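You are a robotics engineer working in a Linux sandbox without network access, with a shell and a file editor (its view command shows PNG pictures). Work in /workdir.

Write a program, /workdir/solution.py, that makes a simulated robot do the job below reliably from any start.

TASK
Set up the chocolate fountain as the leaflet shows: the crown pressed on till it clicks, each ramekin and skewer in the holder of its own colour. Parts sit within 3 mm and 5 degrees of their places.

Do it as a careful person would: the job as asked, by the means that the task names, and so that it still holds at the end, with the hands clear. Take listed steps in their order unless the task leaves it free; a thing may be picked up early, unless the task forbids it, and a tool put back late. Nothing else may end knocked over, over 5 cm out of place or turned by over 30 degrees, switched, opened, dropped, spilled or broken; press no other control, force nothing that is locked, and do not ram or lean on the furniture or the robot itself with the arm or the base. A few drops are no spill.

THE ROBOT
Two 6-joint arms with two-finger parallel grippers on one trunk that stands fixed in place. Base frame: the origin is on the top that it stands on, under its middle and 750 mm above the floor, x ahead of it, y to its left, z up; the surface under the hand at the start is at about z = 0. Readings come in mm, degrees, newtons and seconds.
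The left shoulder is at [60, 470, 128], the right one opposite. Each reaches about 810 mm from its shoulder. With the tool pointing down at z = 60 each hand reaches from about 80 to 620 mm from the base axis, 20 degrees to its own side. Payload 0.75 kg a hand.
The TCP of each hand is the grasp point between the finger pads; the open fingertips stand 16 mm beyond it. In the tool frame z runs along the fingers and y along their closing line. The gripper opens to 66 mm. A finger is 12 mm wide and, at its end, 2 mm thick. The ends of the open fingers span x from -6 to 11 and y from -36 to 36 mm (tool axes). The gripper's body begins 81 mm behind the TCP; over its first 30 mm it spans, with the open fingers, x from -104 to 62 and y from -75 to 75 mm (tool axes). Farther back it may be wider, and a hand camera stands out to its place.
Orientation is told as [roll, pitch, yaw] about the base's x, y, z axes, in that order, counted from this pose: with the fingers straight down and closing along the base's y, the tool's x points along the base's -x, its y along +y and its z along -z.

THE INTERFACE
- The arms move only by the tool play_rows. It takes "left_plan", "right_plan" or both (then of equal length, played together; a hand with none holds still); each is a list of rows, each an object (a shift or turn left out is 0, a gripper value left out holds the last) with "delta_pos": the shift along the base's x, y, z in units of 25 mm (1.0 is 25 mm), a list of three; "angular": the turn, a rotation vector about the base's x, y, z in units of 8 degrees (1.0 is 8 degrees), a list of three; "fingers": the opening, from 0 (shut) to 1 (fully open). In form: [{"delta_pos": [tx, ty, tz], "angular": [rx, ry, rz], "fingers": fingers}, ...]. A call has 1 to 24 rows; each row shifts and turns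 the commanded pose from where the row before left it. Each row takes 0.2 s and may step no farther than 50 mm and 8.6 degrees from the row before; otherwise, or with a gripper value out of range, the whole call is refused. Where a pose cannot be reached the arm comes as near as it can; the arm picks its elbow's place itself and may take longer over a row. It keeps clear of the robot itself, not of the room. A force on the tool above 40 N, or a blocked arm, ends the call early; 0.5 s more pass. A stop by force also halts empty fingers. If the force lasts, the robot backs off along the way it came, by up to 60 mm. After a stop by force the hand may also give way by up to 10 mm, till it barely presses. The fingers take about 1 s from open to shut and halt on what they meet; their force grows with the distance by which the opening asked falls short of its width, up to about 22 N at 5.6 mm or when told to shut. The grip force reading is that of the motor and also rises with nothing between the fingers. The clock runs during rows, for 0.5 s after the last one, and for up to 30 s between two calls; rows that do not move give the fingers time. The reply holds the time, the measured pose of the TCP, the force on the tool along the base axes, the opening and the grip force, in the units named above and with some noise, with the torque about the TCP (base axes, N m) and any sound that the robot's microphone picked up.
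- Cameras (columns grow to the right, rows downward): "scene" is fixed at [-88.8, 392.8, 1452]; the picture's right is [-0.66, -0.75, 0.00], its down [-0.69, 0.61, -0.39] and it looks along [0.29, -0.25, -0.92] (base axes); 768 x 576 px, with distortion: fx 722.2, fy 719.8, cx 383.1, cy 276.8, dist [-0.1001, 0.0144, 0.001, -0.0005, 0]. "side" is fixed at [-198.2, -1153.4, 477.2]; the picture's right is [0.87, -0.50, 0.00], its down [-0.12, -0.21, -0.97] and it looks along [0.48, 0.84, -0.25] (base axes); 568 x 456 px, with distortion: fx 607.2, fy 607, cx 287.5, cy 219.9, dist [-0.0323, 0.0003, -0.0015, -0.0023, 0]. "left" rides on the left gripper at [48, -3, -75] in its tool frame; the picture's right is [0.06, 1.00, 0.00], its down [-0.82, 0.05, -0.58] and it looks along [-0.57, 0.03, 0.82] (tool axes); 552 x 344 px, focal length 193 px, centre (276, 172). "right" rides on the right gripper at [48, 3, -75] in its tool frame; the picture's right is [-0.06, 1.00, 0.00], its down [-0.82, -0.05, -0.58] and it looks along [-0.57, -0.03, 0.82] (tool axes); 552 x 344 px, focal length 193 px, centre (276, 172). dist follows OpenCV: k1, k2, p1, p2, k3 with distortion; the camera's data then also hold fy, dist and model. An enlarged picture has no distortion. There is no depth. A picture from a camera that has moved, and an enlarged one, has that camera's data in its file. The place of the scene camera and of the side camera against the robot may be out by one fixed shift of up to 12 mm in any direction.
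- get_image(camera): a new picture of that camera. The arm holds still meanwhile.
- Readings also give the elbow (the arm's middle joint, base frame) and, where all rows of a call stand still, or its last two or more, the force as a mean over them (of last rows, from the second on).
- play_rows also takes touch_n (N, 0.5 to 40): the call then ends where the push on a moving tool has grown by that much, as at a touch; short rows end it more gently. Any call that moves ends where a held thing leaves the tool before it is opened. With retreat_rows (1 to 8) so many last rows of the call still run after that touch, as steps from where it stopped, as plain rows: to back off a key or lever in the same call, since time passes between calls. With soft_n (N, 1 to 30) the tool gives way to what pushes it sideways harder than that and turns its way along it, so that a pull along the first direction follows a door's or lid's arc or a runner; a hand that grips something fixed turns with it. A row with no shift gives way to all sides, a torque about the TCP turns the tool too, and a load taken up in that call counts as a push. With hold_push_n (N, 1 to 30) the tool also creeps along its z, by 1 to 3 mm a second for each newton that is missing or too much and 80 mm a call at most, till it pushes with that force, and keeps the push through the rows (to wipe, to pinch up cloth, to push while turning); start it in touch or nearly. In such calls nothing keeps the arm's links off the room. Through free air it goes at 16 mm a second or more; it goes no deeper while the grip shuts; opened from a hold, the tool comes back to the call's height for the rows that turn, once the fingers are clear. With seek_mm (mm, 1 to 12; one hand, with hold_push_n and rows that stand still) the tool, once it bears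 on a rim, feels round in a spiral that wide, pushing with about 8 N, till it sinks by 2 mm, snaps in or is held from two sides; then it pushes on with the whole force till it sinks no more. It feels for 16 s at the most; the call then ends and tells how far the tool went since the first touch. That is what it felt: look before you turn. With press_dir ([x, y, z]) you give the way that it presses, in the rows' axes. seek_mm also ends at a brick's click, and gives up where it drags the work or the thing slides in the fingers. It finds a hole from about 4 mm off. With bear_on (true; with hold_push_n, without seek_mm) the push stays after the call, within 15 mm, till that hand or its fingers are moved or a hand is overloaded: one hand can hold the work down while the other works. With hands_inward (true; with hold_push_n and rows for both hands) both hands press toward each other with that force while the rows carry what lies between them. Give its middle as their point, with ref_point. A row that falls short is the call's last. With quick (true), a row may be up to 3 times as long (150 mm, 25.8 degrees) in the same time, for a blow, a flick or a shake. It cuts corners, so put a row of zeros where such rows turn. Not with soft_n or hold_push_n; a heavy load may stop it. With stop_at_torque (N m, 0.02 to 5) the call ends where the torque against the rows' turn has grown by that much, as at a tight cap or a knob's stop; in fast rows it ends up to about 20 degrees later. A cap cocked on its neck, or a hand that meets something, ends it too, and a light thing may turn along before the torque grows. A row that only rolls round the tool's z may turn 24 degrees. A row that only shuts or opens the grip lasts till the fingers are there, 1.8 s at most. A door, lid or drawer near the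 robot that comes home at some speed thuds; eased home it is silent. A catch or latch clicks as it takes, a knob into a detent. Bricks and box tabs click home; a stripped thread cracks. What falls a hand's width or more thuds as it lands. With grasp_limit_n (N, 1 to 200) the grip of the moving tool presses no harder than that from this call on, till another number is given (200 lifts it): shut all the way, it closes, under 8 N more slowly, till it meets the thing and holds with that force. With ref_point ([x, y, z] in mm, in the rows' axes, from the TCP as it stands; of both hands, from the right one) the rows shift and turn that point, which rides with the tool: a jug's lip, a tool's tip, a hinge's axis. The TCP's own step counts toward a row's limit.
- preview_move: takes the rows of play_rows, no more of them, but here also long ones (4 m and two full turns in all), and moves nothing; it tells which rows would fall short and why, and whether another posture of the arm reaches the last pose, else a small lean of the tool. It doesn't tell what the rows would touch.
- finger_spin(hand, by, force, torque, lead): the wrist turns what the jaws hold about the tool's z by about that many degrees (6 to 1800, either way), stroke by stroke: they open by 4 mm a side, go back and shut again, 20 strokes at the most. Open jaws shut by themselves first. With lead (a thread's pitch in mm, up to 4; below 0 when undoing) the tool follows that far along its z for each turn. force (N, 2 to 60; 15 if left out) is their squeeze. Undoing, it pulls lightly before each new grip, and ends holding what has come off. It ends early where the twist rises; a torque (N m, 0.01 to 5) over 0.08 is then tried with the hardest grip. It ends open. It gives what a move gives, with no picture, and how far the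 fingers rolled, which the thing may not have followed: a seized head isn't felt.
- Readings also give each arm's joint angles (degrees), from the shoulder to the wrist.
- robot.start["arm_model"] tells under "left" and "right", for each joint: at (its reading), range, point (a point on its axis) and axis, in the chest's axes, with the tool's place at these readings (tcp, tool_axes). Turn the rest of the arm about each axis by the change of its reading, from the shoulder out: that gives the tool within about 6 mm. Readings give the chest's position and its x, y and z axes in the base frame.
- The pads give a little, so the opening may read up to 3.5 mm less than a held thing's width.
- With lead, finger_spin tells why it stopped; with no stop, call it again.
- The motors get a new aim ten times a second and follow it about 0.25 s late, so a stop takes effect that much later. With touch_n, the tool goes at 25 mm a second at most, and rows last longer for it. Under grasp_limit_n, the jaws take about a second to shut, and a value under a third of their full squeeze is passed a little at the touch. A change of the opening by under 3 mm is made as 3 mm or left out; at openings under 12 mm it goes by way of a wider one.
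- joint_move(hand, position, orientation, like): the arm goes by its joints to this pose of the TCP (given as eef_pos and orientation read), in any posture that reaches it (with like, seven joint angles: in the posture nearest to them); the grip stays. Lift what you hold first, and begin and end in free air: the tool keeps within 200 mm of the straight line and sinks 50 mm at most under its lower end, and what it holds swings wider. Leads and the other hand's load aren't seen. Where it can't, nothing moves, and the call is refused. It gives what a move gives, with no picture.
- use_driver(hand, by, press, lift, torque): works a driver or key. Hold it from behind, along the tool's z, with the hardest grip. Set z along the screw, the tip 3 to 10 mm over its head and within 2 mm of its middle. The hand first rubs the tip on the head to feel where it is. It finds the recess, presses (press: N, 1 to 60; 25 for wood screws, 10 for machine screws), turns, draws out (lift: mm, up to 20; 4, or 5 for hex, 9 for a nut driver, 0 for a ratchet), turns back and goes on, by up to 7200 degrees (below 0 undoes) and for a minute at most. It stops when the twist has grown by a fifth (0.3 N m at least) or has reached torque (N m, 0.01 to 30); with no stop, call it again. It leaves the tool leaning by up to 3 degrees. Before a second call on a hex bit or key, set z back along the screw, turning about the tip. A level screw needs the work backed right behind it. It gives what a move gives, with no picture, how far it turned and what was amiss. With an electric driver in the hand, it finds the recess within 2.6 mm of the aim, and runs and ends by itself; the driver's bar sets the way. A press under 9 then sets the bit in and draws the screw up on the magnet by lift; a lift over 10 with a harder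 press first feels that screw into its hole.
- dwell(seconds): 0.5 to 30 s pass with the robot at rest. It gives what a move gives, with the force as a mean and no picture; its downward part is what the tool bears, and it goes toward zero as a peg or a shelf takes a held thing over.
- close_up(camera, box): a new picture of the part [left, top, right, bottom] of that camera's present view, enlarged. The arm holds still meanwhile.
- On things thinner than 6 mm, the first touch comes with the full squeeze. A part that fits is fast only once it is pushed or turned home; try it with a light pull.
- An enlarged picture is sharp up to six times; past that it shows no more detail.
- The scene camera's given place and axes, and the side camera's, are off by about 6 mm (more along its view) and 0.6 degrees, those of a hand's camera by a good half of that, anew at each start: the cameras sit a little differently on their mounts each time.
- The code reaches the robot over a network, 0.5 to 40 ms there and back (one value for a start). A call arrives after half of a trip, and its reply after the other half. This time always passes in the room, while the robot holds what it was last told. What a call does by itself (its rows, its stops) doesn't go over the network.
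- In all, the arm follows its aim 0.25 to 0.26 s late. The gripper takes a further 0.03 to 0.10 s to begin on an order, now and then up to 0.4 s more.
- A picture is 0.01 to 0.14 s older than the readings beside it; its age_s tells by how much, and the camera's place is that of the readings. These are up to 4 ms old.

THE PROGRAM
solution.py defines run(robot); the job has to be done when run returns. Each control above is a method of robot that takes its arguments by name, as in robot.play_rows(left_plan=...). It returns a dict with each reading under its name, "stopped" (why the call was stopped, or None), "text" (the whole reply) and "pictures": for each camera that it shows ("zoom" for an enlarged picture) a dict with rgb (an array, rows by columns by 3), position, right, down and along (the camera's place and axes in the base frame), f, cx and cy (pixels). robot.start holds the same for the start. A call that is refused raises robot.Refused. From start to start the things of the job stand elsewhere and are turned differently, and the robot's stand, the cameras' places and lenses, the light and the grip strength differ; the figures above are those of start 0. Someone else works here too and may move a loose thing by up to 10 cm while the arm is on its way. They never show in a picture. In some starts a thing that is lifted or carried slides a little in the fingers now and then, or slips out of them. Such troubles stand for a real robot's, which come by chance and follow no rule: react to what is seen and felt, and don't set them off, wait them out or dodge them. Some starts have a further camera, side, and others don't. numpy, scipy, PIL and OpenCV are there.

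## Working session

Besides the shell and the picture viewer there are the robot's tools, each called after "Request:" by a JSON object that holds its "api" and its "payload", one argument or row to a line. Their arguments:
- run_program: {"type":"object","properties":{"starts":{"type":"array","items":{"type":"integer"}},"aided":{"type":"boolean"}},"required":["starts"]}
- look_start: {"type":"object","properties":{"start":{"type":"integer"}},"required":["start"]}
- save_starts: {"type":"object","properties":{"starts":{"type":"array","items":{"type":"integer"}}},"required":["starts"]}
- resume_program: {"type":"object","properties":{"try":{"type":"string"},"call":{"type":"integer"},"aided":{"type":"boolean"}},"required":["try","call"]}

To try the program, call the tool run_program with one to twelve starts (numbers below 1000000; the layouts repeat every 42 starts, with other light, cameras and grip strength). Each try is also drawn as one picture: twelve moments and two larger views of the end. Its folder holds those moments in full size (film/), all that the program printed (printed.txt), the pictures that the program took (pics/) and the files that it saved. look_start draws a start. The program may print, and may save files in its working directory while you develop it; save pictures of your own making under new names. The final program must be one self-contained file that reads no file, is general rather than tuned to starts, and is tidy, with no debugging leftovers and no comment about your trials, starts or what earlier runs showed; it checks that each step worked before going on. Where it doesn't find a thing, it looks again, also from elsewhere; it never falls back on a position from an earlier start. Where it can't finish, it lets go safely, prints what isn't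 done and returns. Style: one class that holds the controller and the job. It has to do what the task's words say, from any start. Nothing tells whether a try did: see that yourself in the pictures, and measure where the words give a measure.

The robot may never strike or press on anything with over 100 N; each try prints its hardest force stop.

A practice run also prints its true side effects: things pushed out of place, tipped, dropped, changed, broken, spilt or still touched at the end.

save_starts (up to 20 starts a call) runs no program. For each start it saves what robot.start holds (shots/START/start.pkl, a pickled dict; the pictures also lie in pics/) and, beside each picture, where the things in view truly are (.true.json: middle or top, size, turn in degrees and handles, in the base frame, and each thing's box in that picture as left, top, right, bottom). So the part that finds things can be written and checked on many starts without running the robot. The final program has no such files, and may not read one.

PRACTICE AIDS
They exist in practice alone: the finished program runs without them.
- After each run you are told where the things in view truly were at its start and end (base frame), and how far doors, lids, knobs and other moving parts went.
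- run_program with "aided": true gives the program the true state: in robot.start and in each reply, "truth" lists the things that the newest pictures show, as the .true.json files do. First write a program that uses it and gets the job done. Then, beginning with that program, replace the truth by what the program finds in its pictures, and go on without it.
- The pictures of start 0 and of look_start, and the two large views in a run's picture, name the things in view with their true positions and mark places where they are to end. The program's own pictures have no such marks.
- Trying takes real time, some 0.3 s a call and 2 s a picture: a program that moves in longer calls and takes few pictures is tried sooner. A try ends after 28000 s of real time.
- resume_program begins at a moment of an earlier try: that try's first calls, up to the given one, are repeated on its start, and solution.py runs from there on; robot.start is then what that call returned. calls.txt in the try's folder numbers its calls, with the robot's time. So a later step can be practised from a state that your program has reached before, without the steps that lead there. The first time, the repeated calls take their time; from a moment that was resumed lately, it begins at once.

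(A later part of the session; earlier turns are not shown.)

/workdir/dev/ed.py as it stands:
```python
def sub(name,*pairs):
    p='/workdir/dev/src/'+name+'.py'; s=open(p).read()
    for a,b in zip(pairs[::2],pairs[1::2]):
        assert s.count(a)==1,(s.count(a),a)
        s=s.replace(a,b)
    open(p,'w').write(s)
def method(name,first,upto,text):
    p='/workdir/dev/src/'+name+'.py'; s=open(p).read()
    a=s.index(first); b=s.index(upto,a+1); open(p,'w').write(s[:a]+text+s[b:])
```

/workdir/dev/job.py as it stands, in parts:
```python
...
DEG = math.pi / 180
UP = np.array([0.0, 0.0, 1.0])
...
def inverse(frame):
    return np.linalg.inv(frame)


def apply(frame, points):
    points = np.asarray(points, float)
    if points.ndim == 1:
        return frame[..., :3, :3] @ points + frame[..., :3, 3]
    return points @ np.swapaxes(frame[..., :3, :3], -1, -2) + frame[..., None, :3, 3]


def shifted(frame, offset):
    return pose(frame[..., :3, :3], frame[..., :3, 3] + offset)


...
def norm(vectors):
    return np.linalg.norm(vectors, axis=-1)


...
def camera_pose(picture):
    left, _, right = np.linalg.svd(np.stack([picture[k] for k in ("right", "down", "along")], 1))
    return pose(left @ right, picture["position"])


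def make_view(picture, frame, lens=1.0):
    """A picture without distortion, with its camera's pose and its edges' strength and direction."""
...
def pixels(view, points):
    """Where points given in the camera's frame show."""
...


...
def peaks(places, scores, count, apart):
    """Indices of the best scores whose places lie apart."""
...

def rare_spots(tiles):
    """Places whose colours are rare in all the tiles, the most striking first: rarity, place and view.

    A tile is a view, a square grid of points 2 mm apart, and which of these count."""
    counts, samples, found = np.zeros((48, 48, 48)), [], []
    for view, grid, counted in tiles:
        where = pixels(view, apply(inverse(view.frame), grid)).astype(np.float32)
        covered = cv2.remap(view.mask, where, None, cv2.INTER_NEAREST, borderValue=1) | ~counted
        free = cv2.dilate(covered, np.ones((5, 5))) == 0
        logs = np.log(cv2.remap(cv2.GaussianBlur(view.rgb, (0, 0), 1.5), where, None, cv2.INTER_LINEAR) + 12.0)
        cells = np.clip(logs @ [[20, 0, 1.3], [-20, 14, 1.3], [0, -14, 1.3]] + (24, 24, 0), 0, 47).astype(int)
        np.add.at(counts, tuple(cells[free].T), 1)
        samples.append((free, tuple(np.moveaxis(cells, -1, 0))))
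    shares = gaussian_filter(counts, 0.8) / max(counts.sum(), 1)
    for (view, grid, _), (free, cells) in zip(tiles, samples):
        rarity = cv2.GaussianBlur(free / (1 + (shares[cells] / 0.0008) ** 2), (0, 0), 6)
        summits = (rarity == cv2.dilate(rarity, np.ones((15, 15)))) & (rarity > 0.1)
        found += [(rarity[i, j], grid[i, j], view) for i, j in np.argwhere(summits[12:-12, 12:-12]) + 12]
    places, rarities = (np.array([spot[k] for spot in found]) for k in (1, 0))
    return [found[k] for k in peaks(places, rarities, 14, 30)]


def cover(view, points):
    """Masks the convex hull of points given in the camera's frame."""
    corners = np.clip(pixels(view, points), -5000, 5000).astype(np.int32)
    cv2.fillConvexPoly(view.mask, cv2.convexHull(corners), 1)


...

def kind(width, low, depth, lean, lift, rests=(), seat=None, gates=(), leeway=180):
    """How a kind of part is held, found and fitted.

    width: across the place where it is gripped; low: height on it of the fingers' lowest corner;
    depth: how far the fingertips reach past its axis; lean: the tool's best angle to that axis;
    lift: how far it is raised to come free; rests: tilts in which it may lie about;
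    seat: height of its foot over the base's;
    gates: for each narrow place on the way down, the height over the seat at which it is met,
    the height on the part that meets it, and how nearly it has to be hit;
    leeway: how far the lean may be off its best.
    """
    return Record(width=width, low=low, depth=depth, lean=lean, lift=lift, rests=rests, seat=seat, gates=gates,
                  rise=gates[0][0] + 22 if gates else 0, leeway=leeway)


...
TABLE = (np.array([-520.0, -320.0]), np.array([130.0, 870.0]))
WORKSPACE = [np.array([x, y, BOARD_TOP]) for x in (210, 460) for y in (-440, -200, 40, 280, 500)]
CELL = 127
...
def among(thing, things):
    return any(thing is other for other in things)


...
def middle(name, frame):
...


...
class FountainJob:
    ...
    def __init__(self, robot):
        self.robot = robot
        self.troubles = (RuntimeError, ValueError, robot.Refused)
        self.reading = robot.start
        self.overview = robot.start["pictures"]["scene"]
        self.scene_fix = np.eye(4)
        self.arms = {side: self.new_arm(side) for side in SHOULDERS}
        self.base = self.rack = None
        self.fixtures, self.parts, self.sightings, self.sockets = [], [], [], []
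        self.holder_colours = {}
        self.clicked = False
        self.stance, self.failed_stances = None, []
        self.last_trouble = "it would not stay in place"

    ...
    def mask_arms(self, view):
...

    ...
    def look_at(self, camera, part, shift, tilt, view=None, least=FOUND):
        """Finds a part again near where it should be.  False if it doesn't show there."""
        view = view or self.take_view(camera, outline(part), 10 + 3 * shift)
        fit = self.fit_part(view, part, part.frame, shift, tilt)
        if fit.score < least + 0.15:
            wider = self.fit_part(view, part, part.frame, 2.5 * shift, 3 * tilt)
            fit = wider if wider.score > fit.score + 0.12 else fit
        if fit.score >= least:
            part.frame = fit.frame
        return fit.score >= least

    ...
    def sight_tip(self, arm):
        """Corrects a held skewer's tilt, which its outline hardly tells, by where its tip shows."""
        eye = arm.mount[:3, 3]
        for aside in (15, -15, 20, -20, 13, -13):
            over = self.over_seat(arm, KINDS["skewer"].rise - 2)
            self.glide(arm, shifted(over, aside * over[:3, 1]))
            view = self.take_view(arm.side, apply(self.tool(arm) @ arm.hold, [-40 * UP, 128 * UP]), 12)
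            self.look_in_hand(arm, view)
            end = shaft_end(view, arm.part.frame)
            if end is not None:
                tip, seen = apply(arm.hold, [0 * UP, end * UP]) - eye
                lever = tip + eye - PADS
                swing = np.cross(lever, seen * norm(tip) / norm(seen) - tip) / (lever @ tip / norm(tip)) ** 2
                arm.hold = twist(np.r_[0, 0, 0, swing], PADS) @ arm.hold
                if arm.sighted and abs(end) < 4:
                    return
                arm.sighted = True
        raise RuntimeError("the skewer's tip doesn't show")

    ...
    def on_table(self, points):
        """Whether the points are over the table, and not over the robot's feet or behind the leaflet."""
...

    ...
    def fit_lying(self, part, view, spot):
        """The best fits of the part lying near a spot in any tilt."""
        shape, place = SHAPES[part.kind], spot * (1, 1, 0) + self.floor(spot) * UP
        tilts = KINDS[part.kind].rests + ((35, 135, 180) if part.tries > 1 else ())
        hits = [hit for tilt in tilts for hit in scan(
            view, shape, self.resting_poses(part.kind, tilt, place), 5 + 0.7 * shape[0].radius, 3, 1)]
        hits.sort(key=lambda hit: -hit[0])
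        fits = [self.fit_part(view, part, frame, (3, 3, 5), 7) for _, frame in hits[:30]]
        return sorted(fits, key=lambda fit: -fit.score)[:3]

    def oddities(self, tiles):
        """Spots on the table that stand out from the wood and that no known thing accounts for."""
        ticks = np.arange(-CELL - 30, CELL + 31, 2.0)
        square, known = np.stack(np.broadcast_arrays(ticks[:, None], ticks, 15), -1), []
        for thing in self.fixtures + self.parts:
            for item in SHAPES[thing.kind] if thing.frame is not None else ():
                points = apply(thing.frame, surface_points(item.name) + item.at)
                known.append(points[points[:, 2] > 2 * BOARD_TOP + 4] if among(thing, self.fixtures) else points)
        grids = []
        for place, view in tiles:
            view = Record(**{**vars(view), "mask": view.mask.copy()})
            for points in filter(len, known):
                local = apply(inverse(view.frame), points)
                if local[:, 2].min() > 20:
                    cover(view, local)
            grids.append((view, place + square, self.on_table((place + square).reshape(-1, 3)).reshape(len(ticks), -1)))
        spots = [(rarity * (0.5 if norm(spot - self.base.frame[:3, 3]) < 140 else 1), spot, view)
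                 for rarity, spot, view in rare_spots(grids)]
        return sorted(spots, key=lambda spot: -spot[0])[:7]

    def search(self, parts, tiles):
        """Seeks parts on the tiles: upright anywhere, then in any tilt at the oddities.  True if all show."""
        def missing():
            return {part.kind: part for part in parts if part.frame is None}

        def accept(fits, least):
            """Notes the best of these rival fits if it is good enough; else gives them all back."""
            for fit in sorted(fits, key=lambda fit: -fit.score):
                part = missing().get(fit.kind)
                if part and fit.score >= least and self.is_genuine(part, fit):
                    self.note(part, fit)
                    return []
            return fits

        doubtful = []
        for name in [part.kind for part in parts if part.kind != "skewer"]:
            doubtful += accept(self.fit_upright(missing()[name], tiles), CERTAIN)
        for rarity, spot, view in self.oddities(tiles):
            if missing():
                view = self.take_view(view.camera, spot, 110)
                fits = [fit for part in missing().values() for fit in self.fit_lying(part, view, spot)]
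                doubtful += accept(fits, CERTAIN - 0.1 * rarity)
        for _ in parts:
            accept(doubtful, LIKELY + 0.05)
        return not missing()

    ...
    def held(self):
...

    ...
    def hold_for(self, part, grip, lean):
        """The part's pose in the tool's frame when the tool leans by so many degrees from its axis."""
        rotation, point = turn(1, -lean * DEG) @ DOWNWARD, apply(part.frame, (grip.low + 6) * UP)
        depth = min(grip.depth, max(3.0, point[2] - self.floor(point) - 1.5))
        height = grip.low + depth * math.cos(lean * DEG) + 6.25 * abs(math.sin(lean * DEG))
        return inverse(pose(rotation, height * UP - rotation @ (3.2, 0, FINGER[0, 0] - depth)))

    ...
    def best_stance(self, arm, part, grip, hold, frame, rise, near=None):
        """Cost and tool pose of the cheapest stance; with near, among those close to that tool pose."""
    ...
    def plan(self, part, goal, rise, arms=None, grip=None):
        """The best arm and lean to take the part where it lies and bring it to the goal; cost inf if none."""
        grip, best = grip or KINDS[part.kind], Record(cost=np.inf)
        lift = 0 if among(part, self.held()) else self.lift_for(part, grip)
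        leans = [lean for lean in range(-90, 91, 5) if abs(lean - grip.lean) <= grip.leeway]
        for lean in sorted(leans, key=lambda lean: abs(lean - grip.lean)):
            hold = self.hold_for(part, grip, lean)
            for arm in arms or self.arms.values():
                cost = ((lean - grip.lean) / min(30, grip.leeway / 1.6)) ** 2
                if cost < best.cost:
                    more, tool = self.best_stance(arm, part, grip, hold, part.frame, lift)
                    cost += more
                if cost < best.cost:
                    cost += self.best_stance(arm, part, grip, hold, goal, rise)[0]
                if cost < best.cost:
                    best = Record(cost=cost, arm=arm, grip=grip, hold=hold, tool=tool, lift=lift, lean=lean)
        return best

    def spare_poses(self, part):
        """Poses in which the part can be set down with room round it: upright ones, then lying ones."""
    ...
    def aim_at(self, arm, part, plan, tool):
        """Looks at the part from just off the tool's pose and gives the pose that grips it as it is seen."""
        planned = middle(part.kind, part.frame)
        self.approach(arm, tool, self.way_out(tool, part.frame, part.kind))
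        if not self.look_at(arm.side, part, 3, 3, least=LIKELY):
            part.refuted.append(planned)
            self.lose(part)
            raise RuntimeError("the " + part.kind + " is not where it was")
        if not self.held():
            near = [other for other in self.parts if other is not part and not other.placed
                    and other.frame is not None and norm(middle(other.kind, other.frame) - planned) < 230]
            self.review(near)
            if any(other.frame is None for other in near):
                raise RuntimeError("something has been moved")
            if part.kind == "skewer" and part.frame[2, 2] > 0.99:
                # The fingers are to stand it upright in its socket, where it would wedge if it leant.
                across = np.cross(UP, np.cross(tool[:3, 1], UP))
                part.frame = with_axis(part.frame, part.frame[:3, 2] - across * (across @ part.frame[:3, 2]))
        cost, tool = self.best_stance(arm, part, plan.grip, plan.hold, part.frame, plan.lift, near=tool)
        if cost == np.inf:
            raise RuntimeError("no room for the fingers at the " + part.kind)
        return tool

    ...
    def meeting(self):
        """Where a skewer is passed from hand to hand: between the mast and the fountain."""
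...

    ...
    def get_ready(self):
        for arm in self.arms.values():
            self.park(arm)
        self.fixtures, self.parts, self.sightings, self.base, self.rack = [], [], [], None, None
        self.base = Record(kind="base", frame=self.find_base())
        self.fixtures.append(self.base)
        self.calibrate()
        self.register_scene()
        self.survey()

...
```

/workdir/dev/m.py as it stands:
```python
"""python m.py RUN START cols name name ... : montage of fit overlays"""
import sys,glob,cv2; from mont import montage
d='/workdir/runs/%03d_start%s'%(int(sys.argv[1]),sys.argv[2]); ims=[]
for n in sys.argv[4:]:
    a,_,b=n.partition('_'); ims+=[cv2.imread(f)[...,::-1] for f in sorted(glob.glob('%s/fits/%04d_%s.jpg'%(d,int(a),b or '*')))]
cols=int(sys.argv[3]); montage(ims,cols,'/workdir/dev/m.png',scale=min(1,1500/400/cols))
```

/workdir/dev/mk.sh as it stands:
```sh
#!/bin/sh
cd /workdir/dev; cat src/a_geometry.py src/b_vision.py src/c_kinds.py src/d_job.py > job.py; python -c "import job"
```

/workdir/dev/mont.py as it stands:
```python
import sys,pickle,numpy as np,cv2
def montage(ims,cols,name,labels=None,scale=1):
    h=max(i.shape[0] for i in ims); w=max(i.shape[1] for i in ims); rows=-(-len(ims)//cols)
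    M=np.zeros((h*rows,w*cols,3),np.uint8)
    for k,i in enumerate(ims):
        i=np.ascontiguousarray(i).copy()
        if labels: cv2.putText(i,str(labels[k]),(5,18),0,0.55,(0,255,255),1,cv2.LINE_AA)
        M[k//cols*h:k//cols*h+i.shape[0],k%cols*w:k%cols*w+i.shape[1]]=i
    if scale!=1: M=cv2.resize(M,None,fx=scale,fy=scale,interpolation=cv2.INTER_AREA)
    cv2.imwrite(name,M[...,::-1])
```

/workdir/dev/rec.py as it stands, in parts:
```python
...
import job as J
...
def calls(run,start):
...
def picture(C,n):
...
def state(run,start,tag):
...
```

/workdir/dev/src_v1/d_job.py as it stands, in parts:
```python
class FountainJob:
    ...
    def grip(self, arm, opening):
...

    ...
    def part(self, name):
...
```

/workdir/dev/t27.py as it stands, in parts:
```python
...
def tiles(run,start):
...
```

```bash
cd /workdir/dev && sed -n 1,187p src/a_geometry.py; cat t27.py ed.py
```

```text
"""Sets up the chocolate fountain: ramekins, basin, auger, tower, tiers, crown, skewers.

Every part is a turned solid of known profile.  Its pose is found by fitting that profile's
edges to a picture: roughly with the scene camera, finely with the camera of the hand that
is about to take or place it.  Lengths are in mm, angles in radians unless said otherwise,
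and a pose is a 4 x 4 matrix in the base frame whose z is the axis of the part or tool.
"""
import itertools
import math
from functools import lru_cache
from types import SimpleNamespace as Record

import cv2
import numpy as np
from scipy.ndimage import gaussian_filter
from scipy.optimize import least_squares, linear_sum_assignment
from scipy.sparse.csgraph import dijkstra
from scipy.spatial import KDTree
from scipy.spatial.transform import Rotation

DEG = math.pi / 180
UP = np.array([0.0, 0.0, 1.0])


# ---------------------------------------------------------------- rigid motions

def pose(rotation=np.eye(3), position=(0, 0, 0)):
    rotation, position = np.asarray(rotation), np.asarray(position)
    out = np.zeros(np.broadcast_shapes(rotation.shape[:-2], position.shape[:-1]) + (4, 4))
    out[..., :3, :3], out[..., :3, 3], out[..., 3, 3] = rotation, position, 1
    return out


def turn(axis, angle):
    """Rotation about x, y or z (axis 0, 1 or 2), for one angle or an array of them."""
    i, j = (axis + 1) % 3, (axis + 2) % 3
    out = np.zeros(np.shape(angle) + (3, 3))
    out[..., axis, axis] = 1
    out[..., i, i] = out[..., j, j] = np.cos(angle)
    out[..., j, i] = np.sin(angle)
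    out[..., i, j] = -out[..., j, i]
    return out


def from_vector(vector):
    return Rotation.from_rotvec(vector).as_matrix()


def to_vector(rotation):
    return Rotation.from_matrix(rotation).as_rotvec()


def inverse(frame):
    return np.linalg.inv(frame)


def apply(frame, points):
    points = np.asarray(points, float)
    if points.ndim == 1:
        return frame[..., :3, :3] @ points + frame[..., :3, 3]
    return points @ np.swapaxes(frame[..., :3, :3], -1, -2) + frame[..., None, :3, 3]


def shifted(frame, offset):
    return pose(frame[..., :3, :3], frame[..., :3, 3] + offset)


def twist(motion, centre):
    """The motion given as a shift and a rotation vector about centre."""
    rotation = from_vector(motion[3:6])
    return pose(rotation, centre - rotation @ centre + motion[:3])


def norm(vectors):
    return np.linalg.norm(vectors, axis=-1)


def angle_between(a, b):
    return math.atan2(norm(np.cross(a, b)), a @ b)


def with_axis(frame, axis):
    """The frame, turned about its origin by the shortest way till its z lies along axis."""
    across = np.cross(frame[:3, 2], axis)
    rotation = from_vector(across / max(norm(across), 1e-9) * angle_between(frame[:3, 2], axis))
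    return pose(rotation @ frame[:3, :3], frame[:3, 3])


def polar(radius, degrees, z=0.0):
    return np.array([radius * math.cos(degrees * DEG), radius * math.sin(degrees * DEG), z])


def circle(radius, z, count, phase=0.0):
    angle = (np.arange(count) + phase) * 2 * np.pi / count
    return np.stack([radius * np.cos(angle), radius * np.sin(angle), np.full(count, z)], 1)


# ---------------------------------------------------------------- the arms

SHOULDERS = {"left": (60.0, 470.0, 128.0), "right": (60.0, -470.0, 128.0)}
JOINT_SIGNS = {"left": (-1, 1, 1, -1, 1, -1), "right": (1, 1, 1, 1, 1, 1)}
JOINT_AXES = (2, 1, 1, 2, 1, 2)
LINKS = np.array([[0, 0, 0], [59.55, 0, 300], [0, 0, 200], [0, 0, 100], [0, 0, 104.7], [0, 0, 95.05]])
LOWEST = np.radians([-175, -104, 2, -175, -105, -175])
HIGHEST = np.radians([175, 70, 178, 175, 126, 175])
ELBOW_STRAIGHT = math.atan2(LINKS[1, 0], LINKS[1, 2])
LEAST_STEP = np.radians([0.04, 0.15, 0.10, 0.05, 0.05, 0.10])
DOWNWARD = np.diag([-1.0, 1.0, -1.0])
FULL_OPENING = 66.0
PADS = np.array([3.0, 0.0, 8.0])
# Cross-sections of a finger in the tool frame: z, least x, greatest x, thickness.
FINGER = np.array([(16, -3, 9.5, 2.5), (0, -7, 11.5, 6), (-25, -16, 18, 14), (-50, -27, 27, 24),
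                   (-75, -27, 27, 28)])
# Spheres (x, y, z, radius) that cover the gripper's rail, its motor and both camera housings.
GRIPPER = np.array([(x, y, -97, 19) for x in (-9, 13) for y in (-59, -35, -12, 12, 35, 59)]
                   + [(0, 0, -130, 36), (0, 0, -165, 36), (-46, 0, -128, 22), (49, 0, -84, 17)]
                   + [(x, y, z, 21) for x, z in ((-86, -116), (-70, -110)) for y in (-9, 9)])


def chain(shoulder, joints):
    """The tool's pose and the places of shoulder, elbow, forearm and wrist."""
    rotation, place = np.eye(3), np.asarray(shoulder)
    places = []
    for i, (axis, link) in enumerate(zip(JOINT_AXES, LINKS)):
        rotation = rotation @ turn(axis, joints[..., i])
        place = place + rotation @ link
        places.append(place)
    return pose(rotation, place), places[:4]


def solve(shoulder, tool, near=np.zeros(6)):
    """Joint angles for a tool pose, with the wrist posture nearest to near; NaN out of reach."""
    wrist = tool[..., :3, 3] - (LINKS[4, 2] + LINKS[5, 2]) * tool[..., :3, 2] - shoulder
    upper, fore = norm(LINKS[1]), LINKS[2, 2] + LINKS[3, 2]
    with np.errstate(invalid="ignore"):
        bend = np.arccos((norm(wrist) ** 2 - upper ** 2 - fore ** 2) / (2 * upper * fore))
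    waist = np.arctan2(wrist[..., 1], wrist[..., 0])
    lean = (np.arctan2(norm(wrist[..., :2]), wrist[..., 2])
            - np.arctan2(fore * np.sin(bend), upper + fore * np.cos(bend)))
    rest = np.swapaxes(turn(2, waist) @ turn(1, lean + bend), -1, -2) @ tool[..., :3, :3]
    first, second = (np.stack([waist, lean - ELBOW_STRAIGHT, bend + ELBOW_STRAIGHT,
                               np.arctan2(sign * rest[..., 1, 2], sign * rest[..., 0, 2]),
                               sign * np.arccos(np.clip(rest[..., 2, 2], -1, 1)),
                               np.arctan2(sign * rest[..., 2, 1], -sign * rest[..., 2, 0])], -1)
                     for sign in (1, -1))
    nearer = abs(first - near)[..., 3] <= abs(second - near)[..., 3]
    return np.where(nearer[..., None], first, second)


def lag(joints, way):
    """By how much each joint trails its command, from the arm's weight and the way it last turned."""
    _, (_, elbow, _, wrist) = chain(np.zeros(3), joints)
    outreach = (elbow + wrist) @ polar(1, joints[0] / DEG) / 600
    sag = np.array([0, -0.25 - 0.85 * outreach, -0.55, 0, -0.05, 0])
    friction = np.array([0.12, 0.24 + 0.48 * abs(outreach), 0.38, 0.12, 0.18, 0.12])
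    return (sag + friction * way) * DEG


def span(first, second):
    """A length for the way between two postures."""
    ends = [chain(np.zeros(3), joints)[0][..., :3, 3] for joints in (first, second)]
    return np.maximum(norm(ends[1] - ends[0]), 250 * abs(second - first).max(-1))


def strain(joints):
    """How awkward a posture is; infinite where the arm can't take it."""
    bend, wrist = joints[..., 2] - ELBOW_STRAIGHT, abs(joints[..., 4])
    margin = np.minimum(joints - LOWEST, HIGHEST - joints).min(-1)
    cost = (np.maximum(0, 45 - bend / DEG) / 22) ** 2 + (np.maximum(0, 30 - wrist / DEG) / 12) ** 2
    cost = cost + (joints[..., 3] / 1.3) ** 2 + (joints[..., 5] / 2.5) ** 2 + np.maximum(0, 15 - margin / DEG) / 10
    return np.where((margin > 5 * DEG) & (bend > 15 * DEG) & (wrist > 8 * DEG), cost, np.inf)


@lru_cache(None)
def finger_spheres(opening):
    spheres = []
    for z in (14.7, 9, 2, -6, -15, -25, -37, -50, -66):
        low, high, thick = (np.interp(-z, -FINGER[:, 0], FINGER[:, k]) for k in (1, 2, 3))
        radius = thick / 2
        spheres += [(x, side * (opening / 2 + radius), z, radius) for side in (-1, 1)
                    for x in np.linspace(low + radius, high - radius, 3)]
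    return np.array(spheres)


# ---------------------------------------------------------------- the parts

# Profiles: radius, height, how well that circle shows, how well the next wall's outline shows.
from rec import *; import dbg, time
def tiles(run,start):
    s0,C=calls(run,start); import glob
    tag=sorted(glob.glob(folder(run,start)+'/state_*.pkl'))[0].split('state_')[1][:-4]
    s=state(run,start,tag)
    idx=[i+1 for i,(n,k,r) in enumerate(C[:80]) if n=='close_up' and k['camera']=='scene']
    first=[i for i in idx if i>20][1]
    out=[]
    s.reading=C[first-3][2]
    for place,n in zip(J.WORKSPACE,range(first,first+10)):
        p=picture(C,n); v=J.make_view(p,s.scene_fix@J.camera_pose(p)); s.mask_arms(v); v.camera='scene'; out.append((place,v))
    return s,out
if __name__=='__main__':
  for start,name,true in ((13,'ramekin',(155,-126)),(27,'crown',(400,-400))):
    s,T=tiles(17,start); part=[p for p in s.parts if p.kind==name][-1]; part.frame=None
    found=[]
    t=time.time()
    for tilt in J.KINDS[name].rests:
        for place,view in T:
            found+=J.scan(view,J.SHAPES[name],s.resting_poses(name,tilt,place-5*J.UP*(tilt>0)),J.CELL,5)
    print(time.time()-t)
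    found.sort(key=lambda h:-h[0]); found=[h for h in found if s.is_free(part,h[1])]
    for i,(sc,F) in enumerate(found[:400]):
        m=J.middle(name,F)
        if i<12 or J.norm(m[:2]-true)<45 and i<400: print(i,'%.2f'%sc,m.round(),np.degrees(np.arccos(F[2,2])).round(),F[:2,2].round(2),'*' if J.norm(m[:2]-true)<45 else '')
def sub(name,*pairs):
    p='/workdir/dev/src/'+name+'.py'; s=open(p).read()
    for a,b in zip(pairs[::2],pairs[1::2]):
        assert s.count(a)==1,(s.count(a),a)
        s=s.replace(a,b)
    open(p,'w').write(s)
def method(name,first,upto,text):
    p='/workdir/dev/src/'+name+'.py'; s=open(p).read()
    a=s.index(first); b=s.index(upto,a+1); open(p,'w').write(s[:a]+text+s[b:])
```

```bash
cd /workdir/dev && cat > t31.py <<'E'
from rec import *; import sys
np.set_printoptions(suppress=True,precision=1,linewidth=160)
s=state(18,3,'0604t')
print('base',s.base.frame[:3,3],'rack',s.rack[:3,3])
for p in s.parts:
    if p.kind=='skewer': print(p.placed,None if p.frame is None else (p.frame[:3,3],p.frame[:3,2]*100),None if p.last_seen is None else (p.last_seen[:3,3],p.last_seen[:3,2]*100),p.holder)
for p in [p for p in s.parts if p.kind=='skewer' and not p.placed]:
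    if p.frame is None: p.frame=p.last_seen
for p in [p for p in s.parts if p.kind=='skewer' and not p.placed]:
  for arm in s.arms.values():
    for g in (J.BY_THE_NECK,J.BY_THE_END):
        print(arm.side,g.low,[ (l,round(s.best_stance(arm,p,g,s.hold_for(p,g,l),p.frame,44)[0],1),round(s.best_stance(arm,p,g,s.hold_for(p,g,l),s.meeting(),0)[0],1)) for l in (-90,-70,-50,50,70,90)])
E
python t31.py | sed 's/np.float64//g'; python m.py 18 3 3 420 604 615
```

```text
base [399.5 -29.7  12. ] rack [ 511.  -304.2    0. ]
True (array([ 486.9, -111.9,   24. ]), array([  0.,   0., 100.])) None 3
False None (array([225.4, -84.9,   2.8]), array([-2.9, 99.9,  3.8])) 0
True (array([ 409.4, -149.2,   24. ]), array([  0.,   0., 100.])) None 5
True (array([484.7,  54.8,  24. ]), array([  0.,   0., 100.])) None 2
True (array([ 451.6, -137.7,   24. ]), array([  0.,   0., 100.])) None 4
False (array([211.9, -67.2,  44.3]), array([ 43.2,  87.7, -21.2])) (array([257.1,   9. , -28.4]), array([ 0.2, -4.4, 99.9])) 1
left 82 [(-90, (inf), (1.4)), (-70, (inf), (1.2)), (-50, (inf), (0.9)), (50, (inf), (1.1)), (70, (inf), (1.4)), (90, (inf), (0.0))]
left 110 [(-90, (inf), (1.4)), (-70, (inf), (1.2)), (-50, (inf), (1.0)), (50, (inf), (1.2)), (70, (inf), (1.4)), (90, (inf), (0.0))]
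right 82 [(-90, (inf), (1.4)), (-70, (inf), (1.2)), (-50, (inf), (0.9)), (50, (inf), (0.0)), (70, (inf), (1.4)), (90, (inf), (0.0))]
right 110 [(-90, (inf), (1.4)), (-70, (inf), (1.2)), (-50, (inf), (1.0)), (50, (inf), (0.0)), (70, (inf), (1.4)), (90, (inf), (0.0))]
left 82 [(-90, (inf), (1.4)), (-70, (inf), (1.2)), (-50, (inf), (0.9)), (50, (inf), (1.1)), (70, (inf), (1.4)), (90, (inf), (0.0))]
left 110 [(-90, (inf), (1.4)), (-70, (inf), (1.2)), (-50, (inf), (1.0)), (50, (inf), (1.2)), (70, (inf), (1.4)), (90, (inf), (0.0))]
right 82 [(-90, (inf), (1.4)), (-70, (inf), (1.2)), (-50, (inf), (0.9)), (50, (inf), (0.0)), (70, (inf), (1.4)), (90, (inf), (0.0))]
right 110 [(-90, (inf), (1.4)), (-70, (inf), (1.2)), (-50, (inf), (1.0)), (50, (inf), (0.0)), (70, (inf), (1.4)), (90, (inf), (0.0))]
```

View /workdir/dev/m.png

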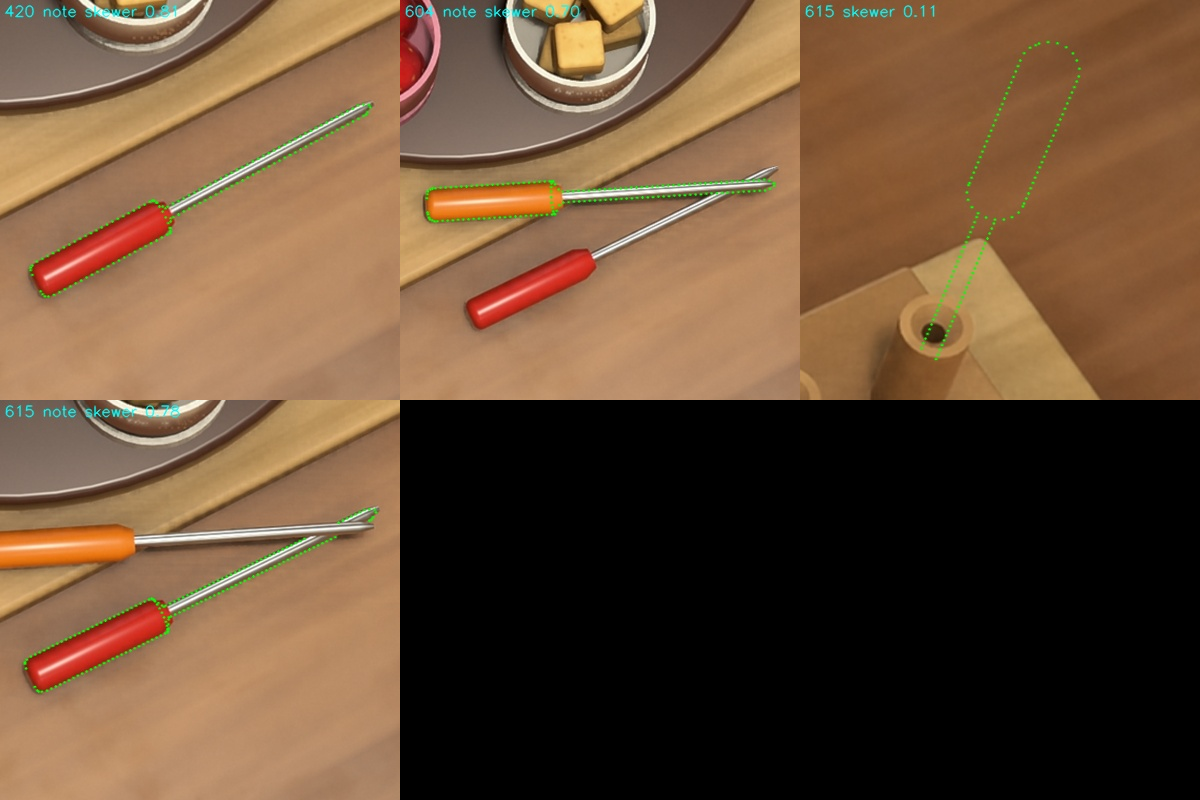

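```bash
cd /workdir/dev && python m.py 18 13 4 399 402 404 406 418 420 422 && awk '$1>=425 && $1<=445' ../runs/018_start13/log.txt | cut -c1-130
```

```text
 426    fit look_at right skewer 0.54 n97 [355.1 -38.6  75. ] t0.6 moved [-0.5  0.   0.1] 0.4deg
 426    fit look_at right skewer 0.60 n97 [353.4 -38.5  75.2] t1.2 moved [-1.3  0.1  0.3] 1.1deg
 426   tip -12.2
 428    fit look_at right skewer 0.71 n93 [356.6 -63.9  73.9] t0.3 moved [0.1 0.1 0.1] 0.3deg
 428   tip -9.2
 428 TROUBLE RuntimeError("the skewer's tip doesn't show") < install place sight_tip
 429   grip 0 -> 10.8
 430 INSTALL skewer [354.1 -63.9  73.9] t1.5 593s
 431    fit look_at right skewer 0.68 n81 [354.7 -63.  118.3] t1.6 moved [ 0.3 -0.   0.1] 0.1deg
 432   travel right [74. 19. 58. -1. 89.  3.] err [ 0.2 -0.1 -1.3]
 433    fit look_at right skewer 0.62 n81 [200.    0.4 148.9] t0.1 moved [0.  0.1 0. ] 0.1deg
 433   plan ('left', 90, 9.3) 0.7s
 435   swing left [-64. -28. 139. -15. -13.  14.] [-63. -28. 138. -14. -13.  13.]
 436   travel left [-77. -13. 138. -13. -36.  10.] err [ 1.6 -0.4 -1.7]
 437    fit look_at left skewer 0.65 n83 [198.   -2.  147.4] t0.8 moved [-1.9 -1.5 -1.5] 0.8deg
 437    fit look_at left skewer 0.66 n79 [200.2  -7.6 146.7] t3.6 moved [-0.8 -4.2 -2.4] 3.5deg
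 440   settle 1 [ 0.2 -0.4 -0.3]
 441   grip 0 -> 10.8
 445   travel right [-50. -15.  85.   0. 100.   0.] err [0.4 0.3 0.4]
```

View /workdir/dev/m.png

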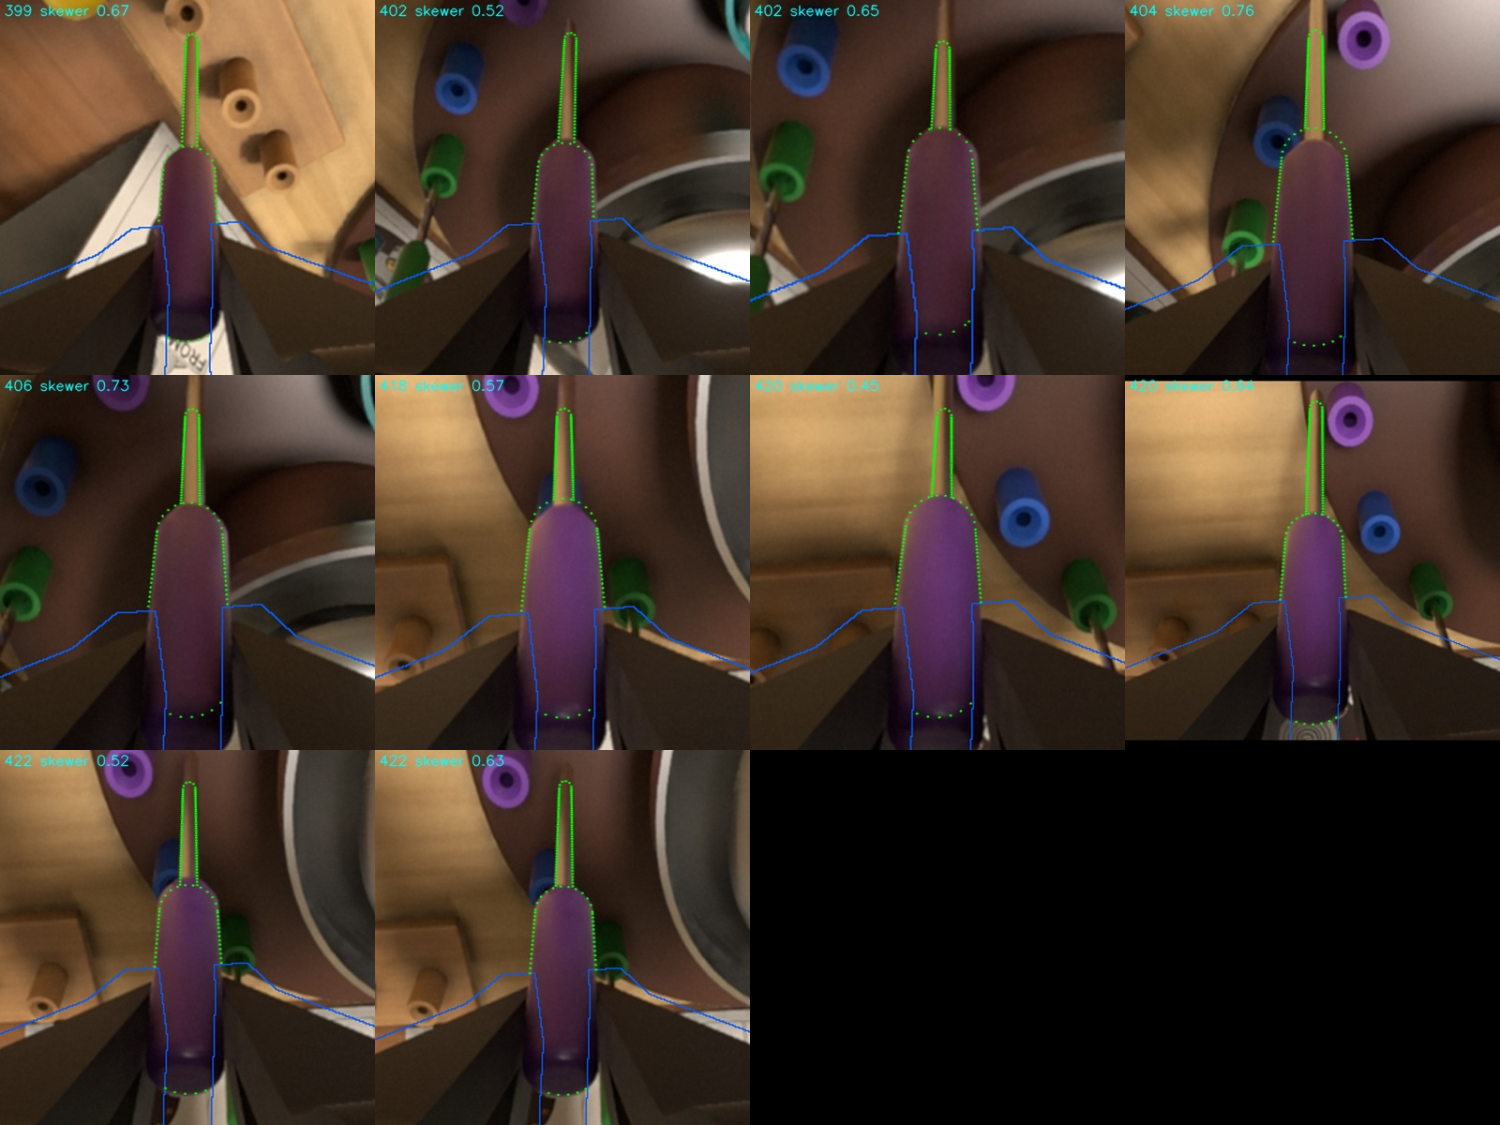

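```bash
cd /workdir/dev && cat > e19.py <<'E'
from ed import *
method('b_vision','def rare_spots','def cover','''def ground_plan(view, grid, counted):
    """The view laid on a square grid of points 2 mm apart: which are free, their colours and edges."""
    where = pixels(view, apply(inverse(view.frame), grid)).astype(np.float32)
    covered = cv2.remap(view.mask, where, None, cv2.INTER_NEAREST, borderValue=1) | ~counted
    logs = np.log(cv2.remap(cv2.GaussianBlur(view.rgb, (0, 0), 1.5), where, None, cv2.INTER_LINEAR) + 12.0)
    cells = np.clip(logs @ [[20, 0, 1.3], [-20, 14, 1.3], [0, -14, 1.3]] + (24, 24, 0), 0, 47).astype(int)
    return Record(grid=grid, free=cv2.dilate(covered, np.ones((5, 5))) == 0, cells=cells,
                  edges=cv2.morphologyEx(logs, cv2.MORPH_GRADIENT, np.ones((3, 3))).max(2))


def odd_spots(plans, earlier):
    """Places with rare colours, or with edges that earlier plans lack: oddness, place and plan's index."""
    counts, found = np.zeros((48, 48, 48)), []
    for plan in plans:
        np.add.at(counts, tuple(plan.cells[plan.free].T), 1)
    shares = gaussian_filter(counts, 0.8) / max(counts.sum(), 1)
    for k, plan in enumerate(plans):
        oddness = 1 / (1 + (shares[tuple(np.moveaxis(plan.cells, -1, 0))] / 0.0008) ** 2)
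        if earlier:
            known = cv2.dilate(earlier[k].edges * earlier[k].free, np.ones((3, 3)))
            oddness = 0.25 * oddness + np.clip((plan.edges - 1.3 * known - 0.12) / 0.2, 0, 1)
        oddness = cv2.GaussianBlur(plan.free * oddness, (0, 0), 6)
        summits = (oddness == cv2.dilate(oddness, np.ones((15, 15)))) & (oddness > 0.1)
        found += [(oddness[i, j], plan.grid[i, j], k) for i, j in np.argwhere(summits[12:-12, 12:-12]) + 12]
    places, strengths = (np.array([spot[k] for spot in found]) for k in (1, 0))
    return [found[k] for k in peaks(places, strengths, 14, 30)]


''')
method('d_job','        grids = []\n','    def search','''        plans = []
        for place, view in tiles:
            view, grid = Record(**{**vars(view), "mask": view.mask.copy()}), place + square
            for points in filter(len, known):
                local = apply(inverse(view.frame), points)
                if local[:, 2].min() > 20:
                    cover(view, local)
            plans.append(ground_plan(view, grid, self.on_table(grid.reshape(-1, 3)).reshape(len(ticks), -1)))
        from_scene = tiles[0][1].camera == "scene"
        spots = [(oddness * (0.5 if norm(spot - self.base.frame[:3, 3]) < 140 else 1), spot, tiles[k][1])
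                 for oddness, spot, k in odd_spots(plans, from_scene and self.first_plans)]
        if from_scene and not self.first_plans:
            self.first_plans = plans
        return sorted(spots, key=lambda spot: -spot[0])[:7]

''')
sub('d_job','        self.holder_colours = {}\n','        self.holder_colours, self.first_plans = {}, []\n',
'self.fixtures, self.parts, self.sightings, self.base, self.rack = [], [], [], None, None','self.fixtures, self.parts, self.sightings, self.first_plans = [], [], [], []\n        self.base = self.rack = None')
E
python e19.py && ./mk.sh && cat > t32.py <<'E'
from rec import *; import sys, t27
from mont import montage
np.set_printoptions(suppress=True,precision=1,linewidth=160)
run,start,tag=int(sys.argv[1]),int(sys.argv[2]),sys.argv[3]
s0,T0=t27.tiles(run,start); s0.first_plans=[]; s0.oddities(T0)
s=state(run,start,tag); s.first_plans=s0.first_plans
_,C=calls(run,start); n0=int(tag[:4])
idx=[i+1 for i,(n,k,r) in enumerate(C) if i>=n0 and n=='close_up' and k['camera']=='scene']
first=next(i for i in idx if all(j in idx for j in range(i,i+10)) and np.allclose(picture(C,i)['f'],T0[0][1].focal,rtol=1e-3))
T=[]
for place,n in zip(J.WORKSPACE,range(first,first+10)):
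    p=picture(C,n); v=J.make_view(p,s.scene_fix@J.camera_pose(p)); s.mask_arms(v); v.camera='scene'; T.append((place,v))
P=[]; old=J.odd_spots
def spy(plans,e): P.extend(plans); return old(plans,e)
J.odd_spots=spy
print(first,[(round(float(o[0]),2),*o[1][:2].astype(int).tolist()) for o in s.oddities(T)])
ims=[]
for p,e in zip(P,s.first_plans):
    known=cv2.dilate(e.edges*e.free,np.ones((3,3))); new=np.clip((p.edges-1.3*known-.12)/.2,0,1)*p.free
    ims.append(np.dstack([new*255,np.clip(p.edges*200,0,255),~p.free*120]).astype(np.uint8)[::-1,::-1])
montage(ims[::-1],5,'m.png',scale=1.8)
E
python t32.py 18 3 0402 ; python t32.py 18 0 0323; ls ../runs/018_start3/state_0[345]*
```

```text
326 [(0.86, 589, -327), (0.29, 339, 491), (0.17, 529, 289), (0.17, 235, -285), (0.16, 393, 143), (0.13, 495, 443), (0.08, 415, -35)]
../runs/018_start3/state_0320.pkl
../runs/018_start3/state_0352.pkl
../runs/018_start3/state_0368t.pkl
../runs/018_start3/state_0373.pkl
../runs/018_start3/state_0378t.pkl
../runs/018_start3/state_0405.pkl
../runs/018_start3/state_0451.pkl
../runs/018_start3/state_0502.pkl
../runs/018_start3/state_0530.pkl
../runs/018_start3/state_0545t.pkl
../runs/018_start3/state_0550.pkl
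../runs/018_start3/state_0555t.pkl
../runs/018_start3/state_0585.pklTraceback (most recent call last):
  File "/workdir/dev/t32.py", line 6, in <module>
    s=state(run,start,tag); s.first_plans=s0.first_plans
  File "/workdir/dev/rec.py", line 15, in state
    s=J.FountainJob.__new__(J.FountainJob); s.__dict__.update(pickle.load(open(folder(run,start)+'/state_%s.pkl'%tag,'rb'))); s.robot=Fake(); s.troubles=(RuntimeError,)
                                                                          ~~~~^^^^^^^^^^^^^^^^^^^^^^^^^^^^^^^^^^^^^^^^^^^^
FileNotFoundError: [Errno 2] No such file or directory: '/workdir/runs/018_start3/state_0402.pkl'
```

View /workdir/dev/m.png

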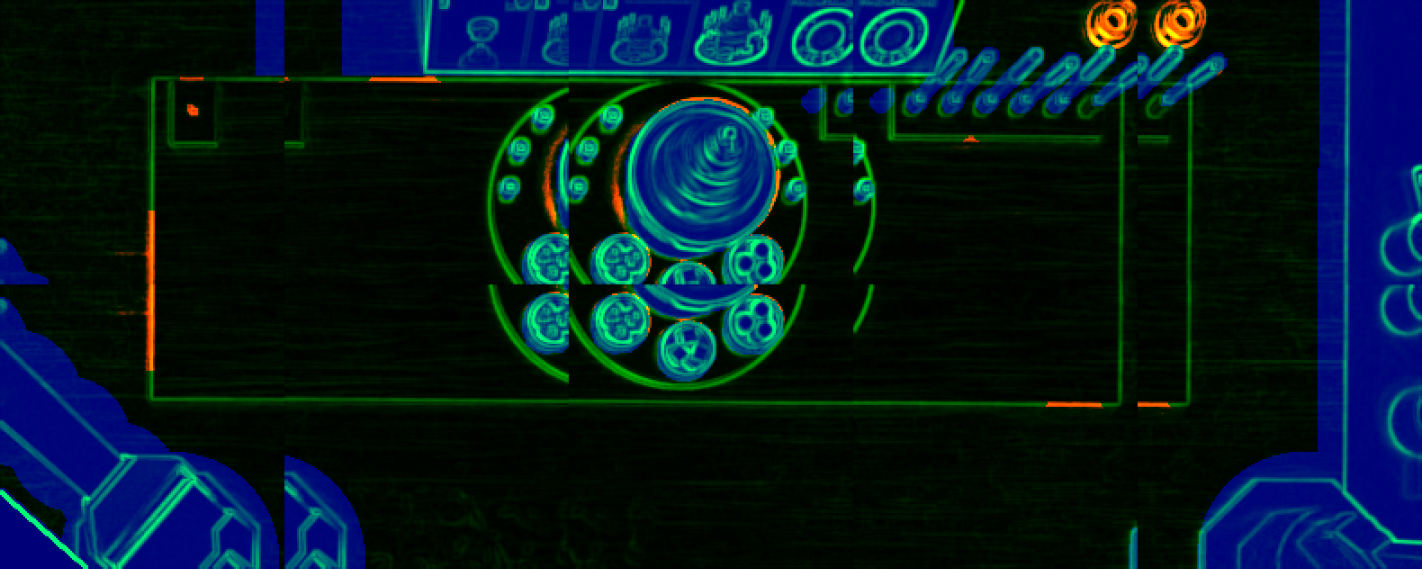

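```bash
cd /workdir/dev && cat > e20.py <<'E'
from ed import *
method('c_kinds','def kind(','ORDER = ','''def kind(width, low, depth, lean, lift, rests=(), seat=None, gates=(), leans=(-90, 90), high=None):
    """How a kind of part is held, found and fitted.

    width: across the place where it is gripped; low: height on it of the fingers' lowest corner;
    depth: how far the fingertips reach past its axis; lean: the tool's best angle to that axis;
    lift: how far it is raised to come free; rests: tilts in which it may lie about;
    seat: height of its foot over the base's;
    gates: for each narrow place on the way down, the height over the seat at which it is met,
    the height on the part that meets it, and how nearly it has to be hit;
    leans: the least and greatest lean; high: what low is for a part that is taken upside down.
    """
    return Record(width=width, low=low, depth=depth, lean=lean, lift=lift, rests=rests, seat=seat, gates=gates,
                  rise=gates[0][0] + 22 if gates else 0, leans=leans, high=high)


KINDS = {
    "ramekin": kind(54, 16, 13, 15, 30, (0, 22, 45, 69, 90), 12, [(6, 0, 1.0)], (-150, 150), 33),
    "basin": kind(58, 6, 7, 10, 30, (0, 8), 66, [(18, 0, 0.8), (6, 0, 0.9)]),
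    "auger": kind(9, 126, 10, 20, 35, (0, 90), 70, [(14, 0, 0.8)]),
    "tower": kind(42, 59, 13, 45, 30, (0, 87), 70, [(142, 0, 2.0), (124, 0, 0.9), (12, 0, 0.9)]),
    "large tier": kind(49.2, 20.3, 5, 20, 30, (0, 12), 109.2, [(87, 16, 2.5), (52, 16, 1.5), (27, 16, 0.6)]),
    "medium tier": kind(43.2, 17.3, 5, 20, 30, (0, 13), 140, [(59, 13, 2.5), (47, 13, 1.5), (24, 13, 0.6)]),
    "small tier": kind(37.2, 15.3, 5, 20, 30, (0, 15), 167, [(34, 11, 2.5), (22, 11, 0.6)]),
    "crown": kind(50.6, 10, 9, 20, 30, (0, 25, 46, 68, 88), 191, [(21, 0, 2.5), (9, 0, 0.6)], (-150, 150), 24.5),
    "skewer": kind(12, 105, 13, 17, 44, (0, 90), 12, [(30, 0, 1.2)], (5, 30)),
}
# Grips by which a skewer is passed from hand to hand.
BY_THE_NECK, BY_THE_END = kind(12, 82, 9, 75, 44), kind(12, 110, 9, 60, 44)
''')
sub('c_kinds','for x in (210, 460) for y','for x in (20, 260, 500) for y')
sub('d_job','''        height = grip.low + depth * math.cos(lean * DEG) + 6.25 * abs(math.sin(lean * DEG))
''','''        cosine, half = math.cos(lean * DEG), 6.25 * abs(math.sin(lean * DEG))
        height = depth * cosine + (grip.low + half + (grip.depth - depth) * half / 9 if abs(lean) <= 90 else grip.high - half)
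''' if 0 else '''        corner = 6.25 * abs(math.sin(lean * DEG))
        height = depth * math.cos(lean * DEG) + (grip.low + corner if abs(lean) <= 90 else grip.high - corner)
        if part.kind == "crown":
            height = max(height, 13 + 1.3 * corner) if abs(lean) <= 90 else height
''',
'''        leans = [lean for lean in range(-90, 91, 5) if abs(lean - grip.lean) <= grip.leeway]
        for lean in sorted(leans, key=lambda lean: abs(lean - grip.lean)):
''','''        least, most = grip.leans
        for lean in sorted(range(least, most + 1, 5), key=lambda lean: abs(lean - grip.lean)):
''',
'min(30, grip.leeway / 1.6)','min(30, (most - least) / 3)',
'''        tilts = KINDS[part.kind].rests + ((35, 135, 180) if part.tries > 1 else ())
''','''        tilts = KINDS[part.kind].rests
        if part.last_seen is not None and part.kind != "skewer" or part.tries > 3:
            tilts += (35, 70, 110, 145, 180)
''',
'''        if fit.score < least + 0.15:
''','''        if fit.score < (least if part.kind == "skewer" and among(part, self.held()) else least + 0.15):
''',
'[-40 * UP, 128 * UP]','[-55 * UP, 128 * UP]',
'''        planned = middle(part.kind, part.frame)
        self.approach''','''        planned, grasped = middle(part.kind, part.frame), apply(part.frame, 105 * UP)
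        self.approach''',
'''        if not self.held():
            near = ''','''        if self.held():
            error = apply(part.frame, 105 * UP) - grasped
            arm.shoulder, part.frame = arm.shoulder - error, shifted(part.frame, -error)
        else:
            near = ''')
E
python e20.py && ./mk.sh && python - <<'E'
from rec import *
import math
for lean in range(0,91,10):
    c=6.25*math.sin(math.radians(lean)); cs=math.cos(math.radians(lean))
    for low,depth in ((10,9),):
        h=depth*cs+low+c
        sn=max(math.sin(math.radians(lean)),1e-3)
        print(lean,'h',round(h,1),'covers',round(max(h-6.25/sn,h-depth/max(cs,1e-3)),1),round(h+6.25/sn,1))
s=state(18,3,'0378t')
arm=s.arms['right']; p=arm.part
P=s.spare_poses(p); print(len(P),[x[:3,3].round() for x in P])
for k in (s.failed_stances,[]):
  s.failed_stances=k
  arm.grip=J.BY_THE_NECK
  print([round(s.best_stance(arm,p,arm.grip,arm.hold,x,44)[0],1) for x in P])
E
```

```text
0 h 19.0 covers 10.0 6269.0
10 h 19.9 covers 10.8 55.9
20 h 20.6 covers 11.0 38.9
30 h 20.9 covers 10.5 33.4
40 h 20.9 covers 11.2 30.6
50 h 20.6 covers 12.4 28.7
60 h 19.9 covers 12.7 27.1
70 h 19.0 covers 12.3 25.6
80 h 17.7 covers 11.4 24.1
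90 h 16.2 covers 10.0 22.5
14 [array([  96., -115.,    6.]), array([ 122., -167.,    6.]), array([ 180., -176.,    6.]), array([ 221., -135.,    6.]), array([212., -77.,   6.]), array([160., -51.,   6.]), array([108., -77.,   6.]), array([ 96., 125.,   6.]), array([122.,  73.,   6.]), array([180.,  64.,   6.]), array([221., 105.,   6.]), array([212., 163.,   6.]), array([160., 189.,   6.]), array([108., 163.,   6.])]
[np.float64(inf), np.float64(inf), np.float64(inf), np.float64(inf), np.float64(inf), np.float64(inf), np.float64(inf), np.float64(inf), np.float64(inf), np.float64(inf), np.float64(inf), np.float64(inf), np.float64(inf), np.float64(inf)]
[np.float64(inf), np.float64(inf), np.float64(inf), np.float64(inf), np.float64(inf), np.float64(inf), np.float64(inf), np.float64(inf), np.float64(inf), np.float64(inf), np.float64(inf), np.float64(inf), np.float64(inf), np.float64(inf)]
```

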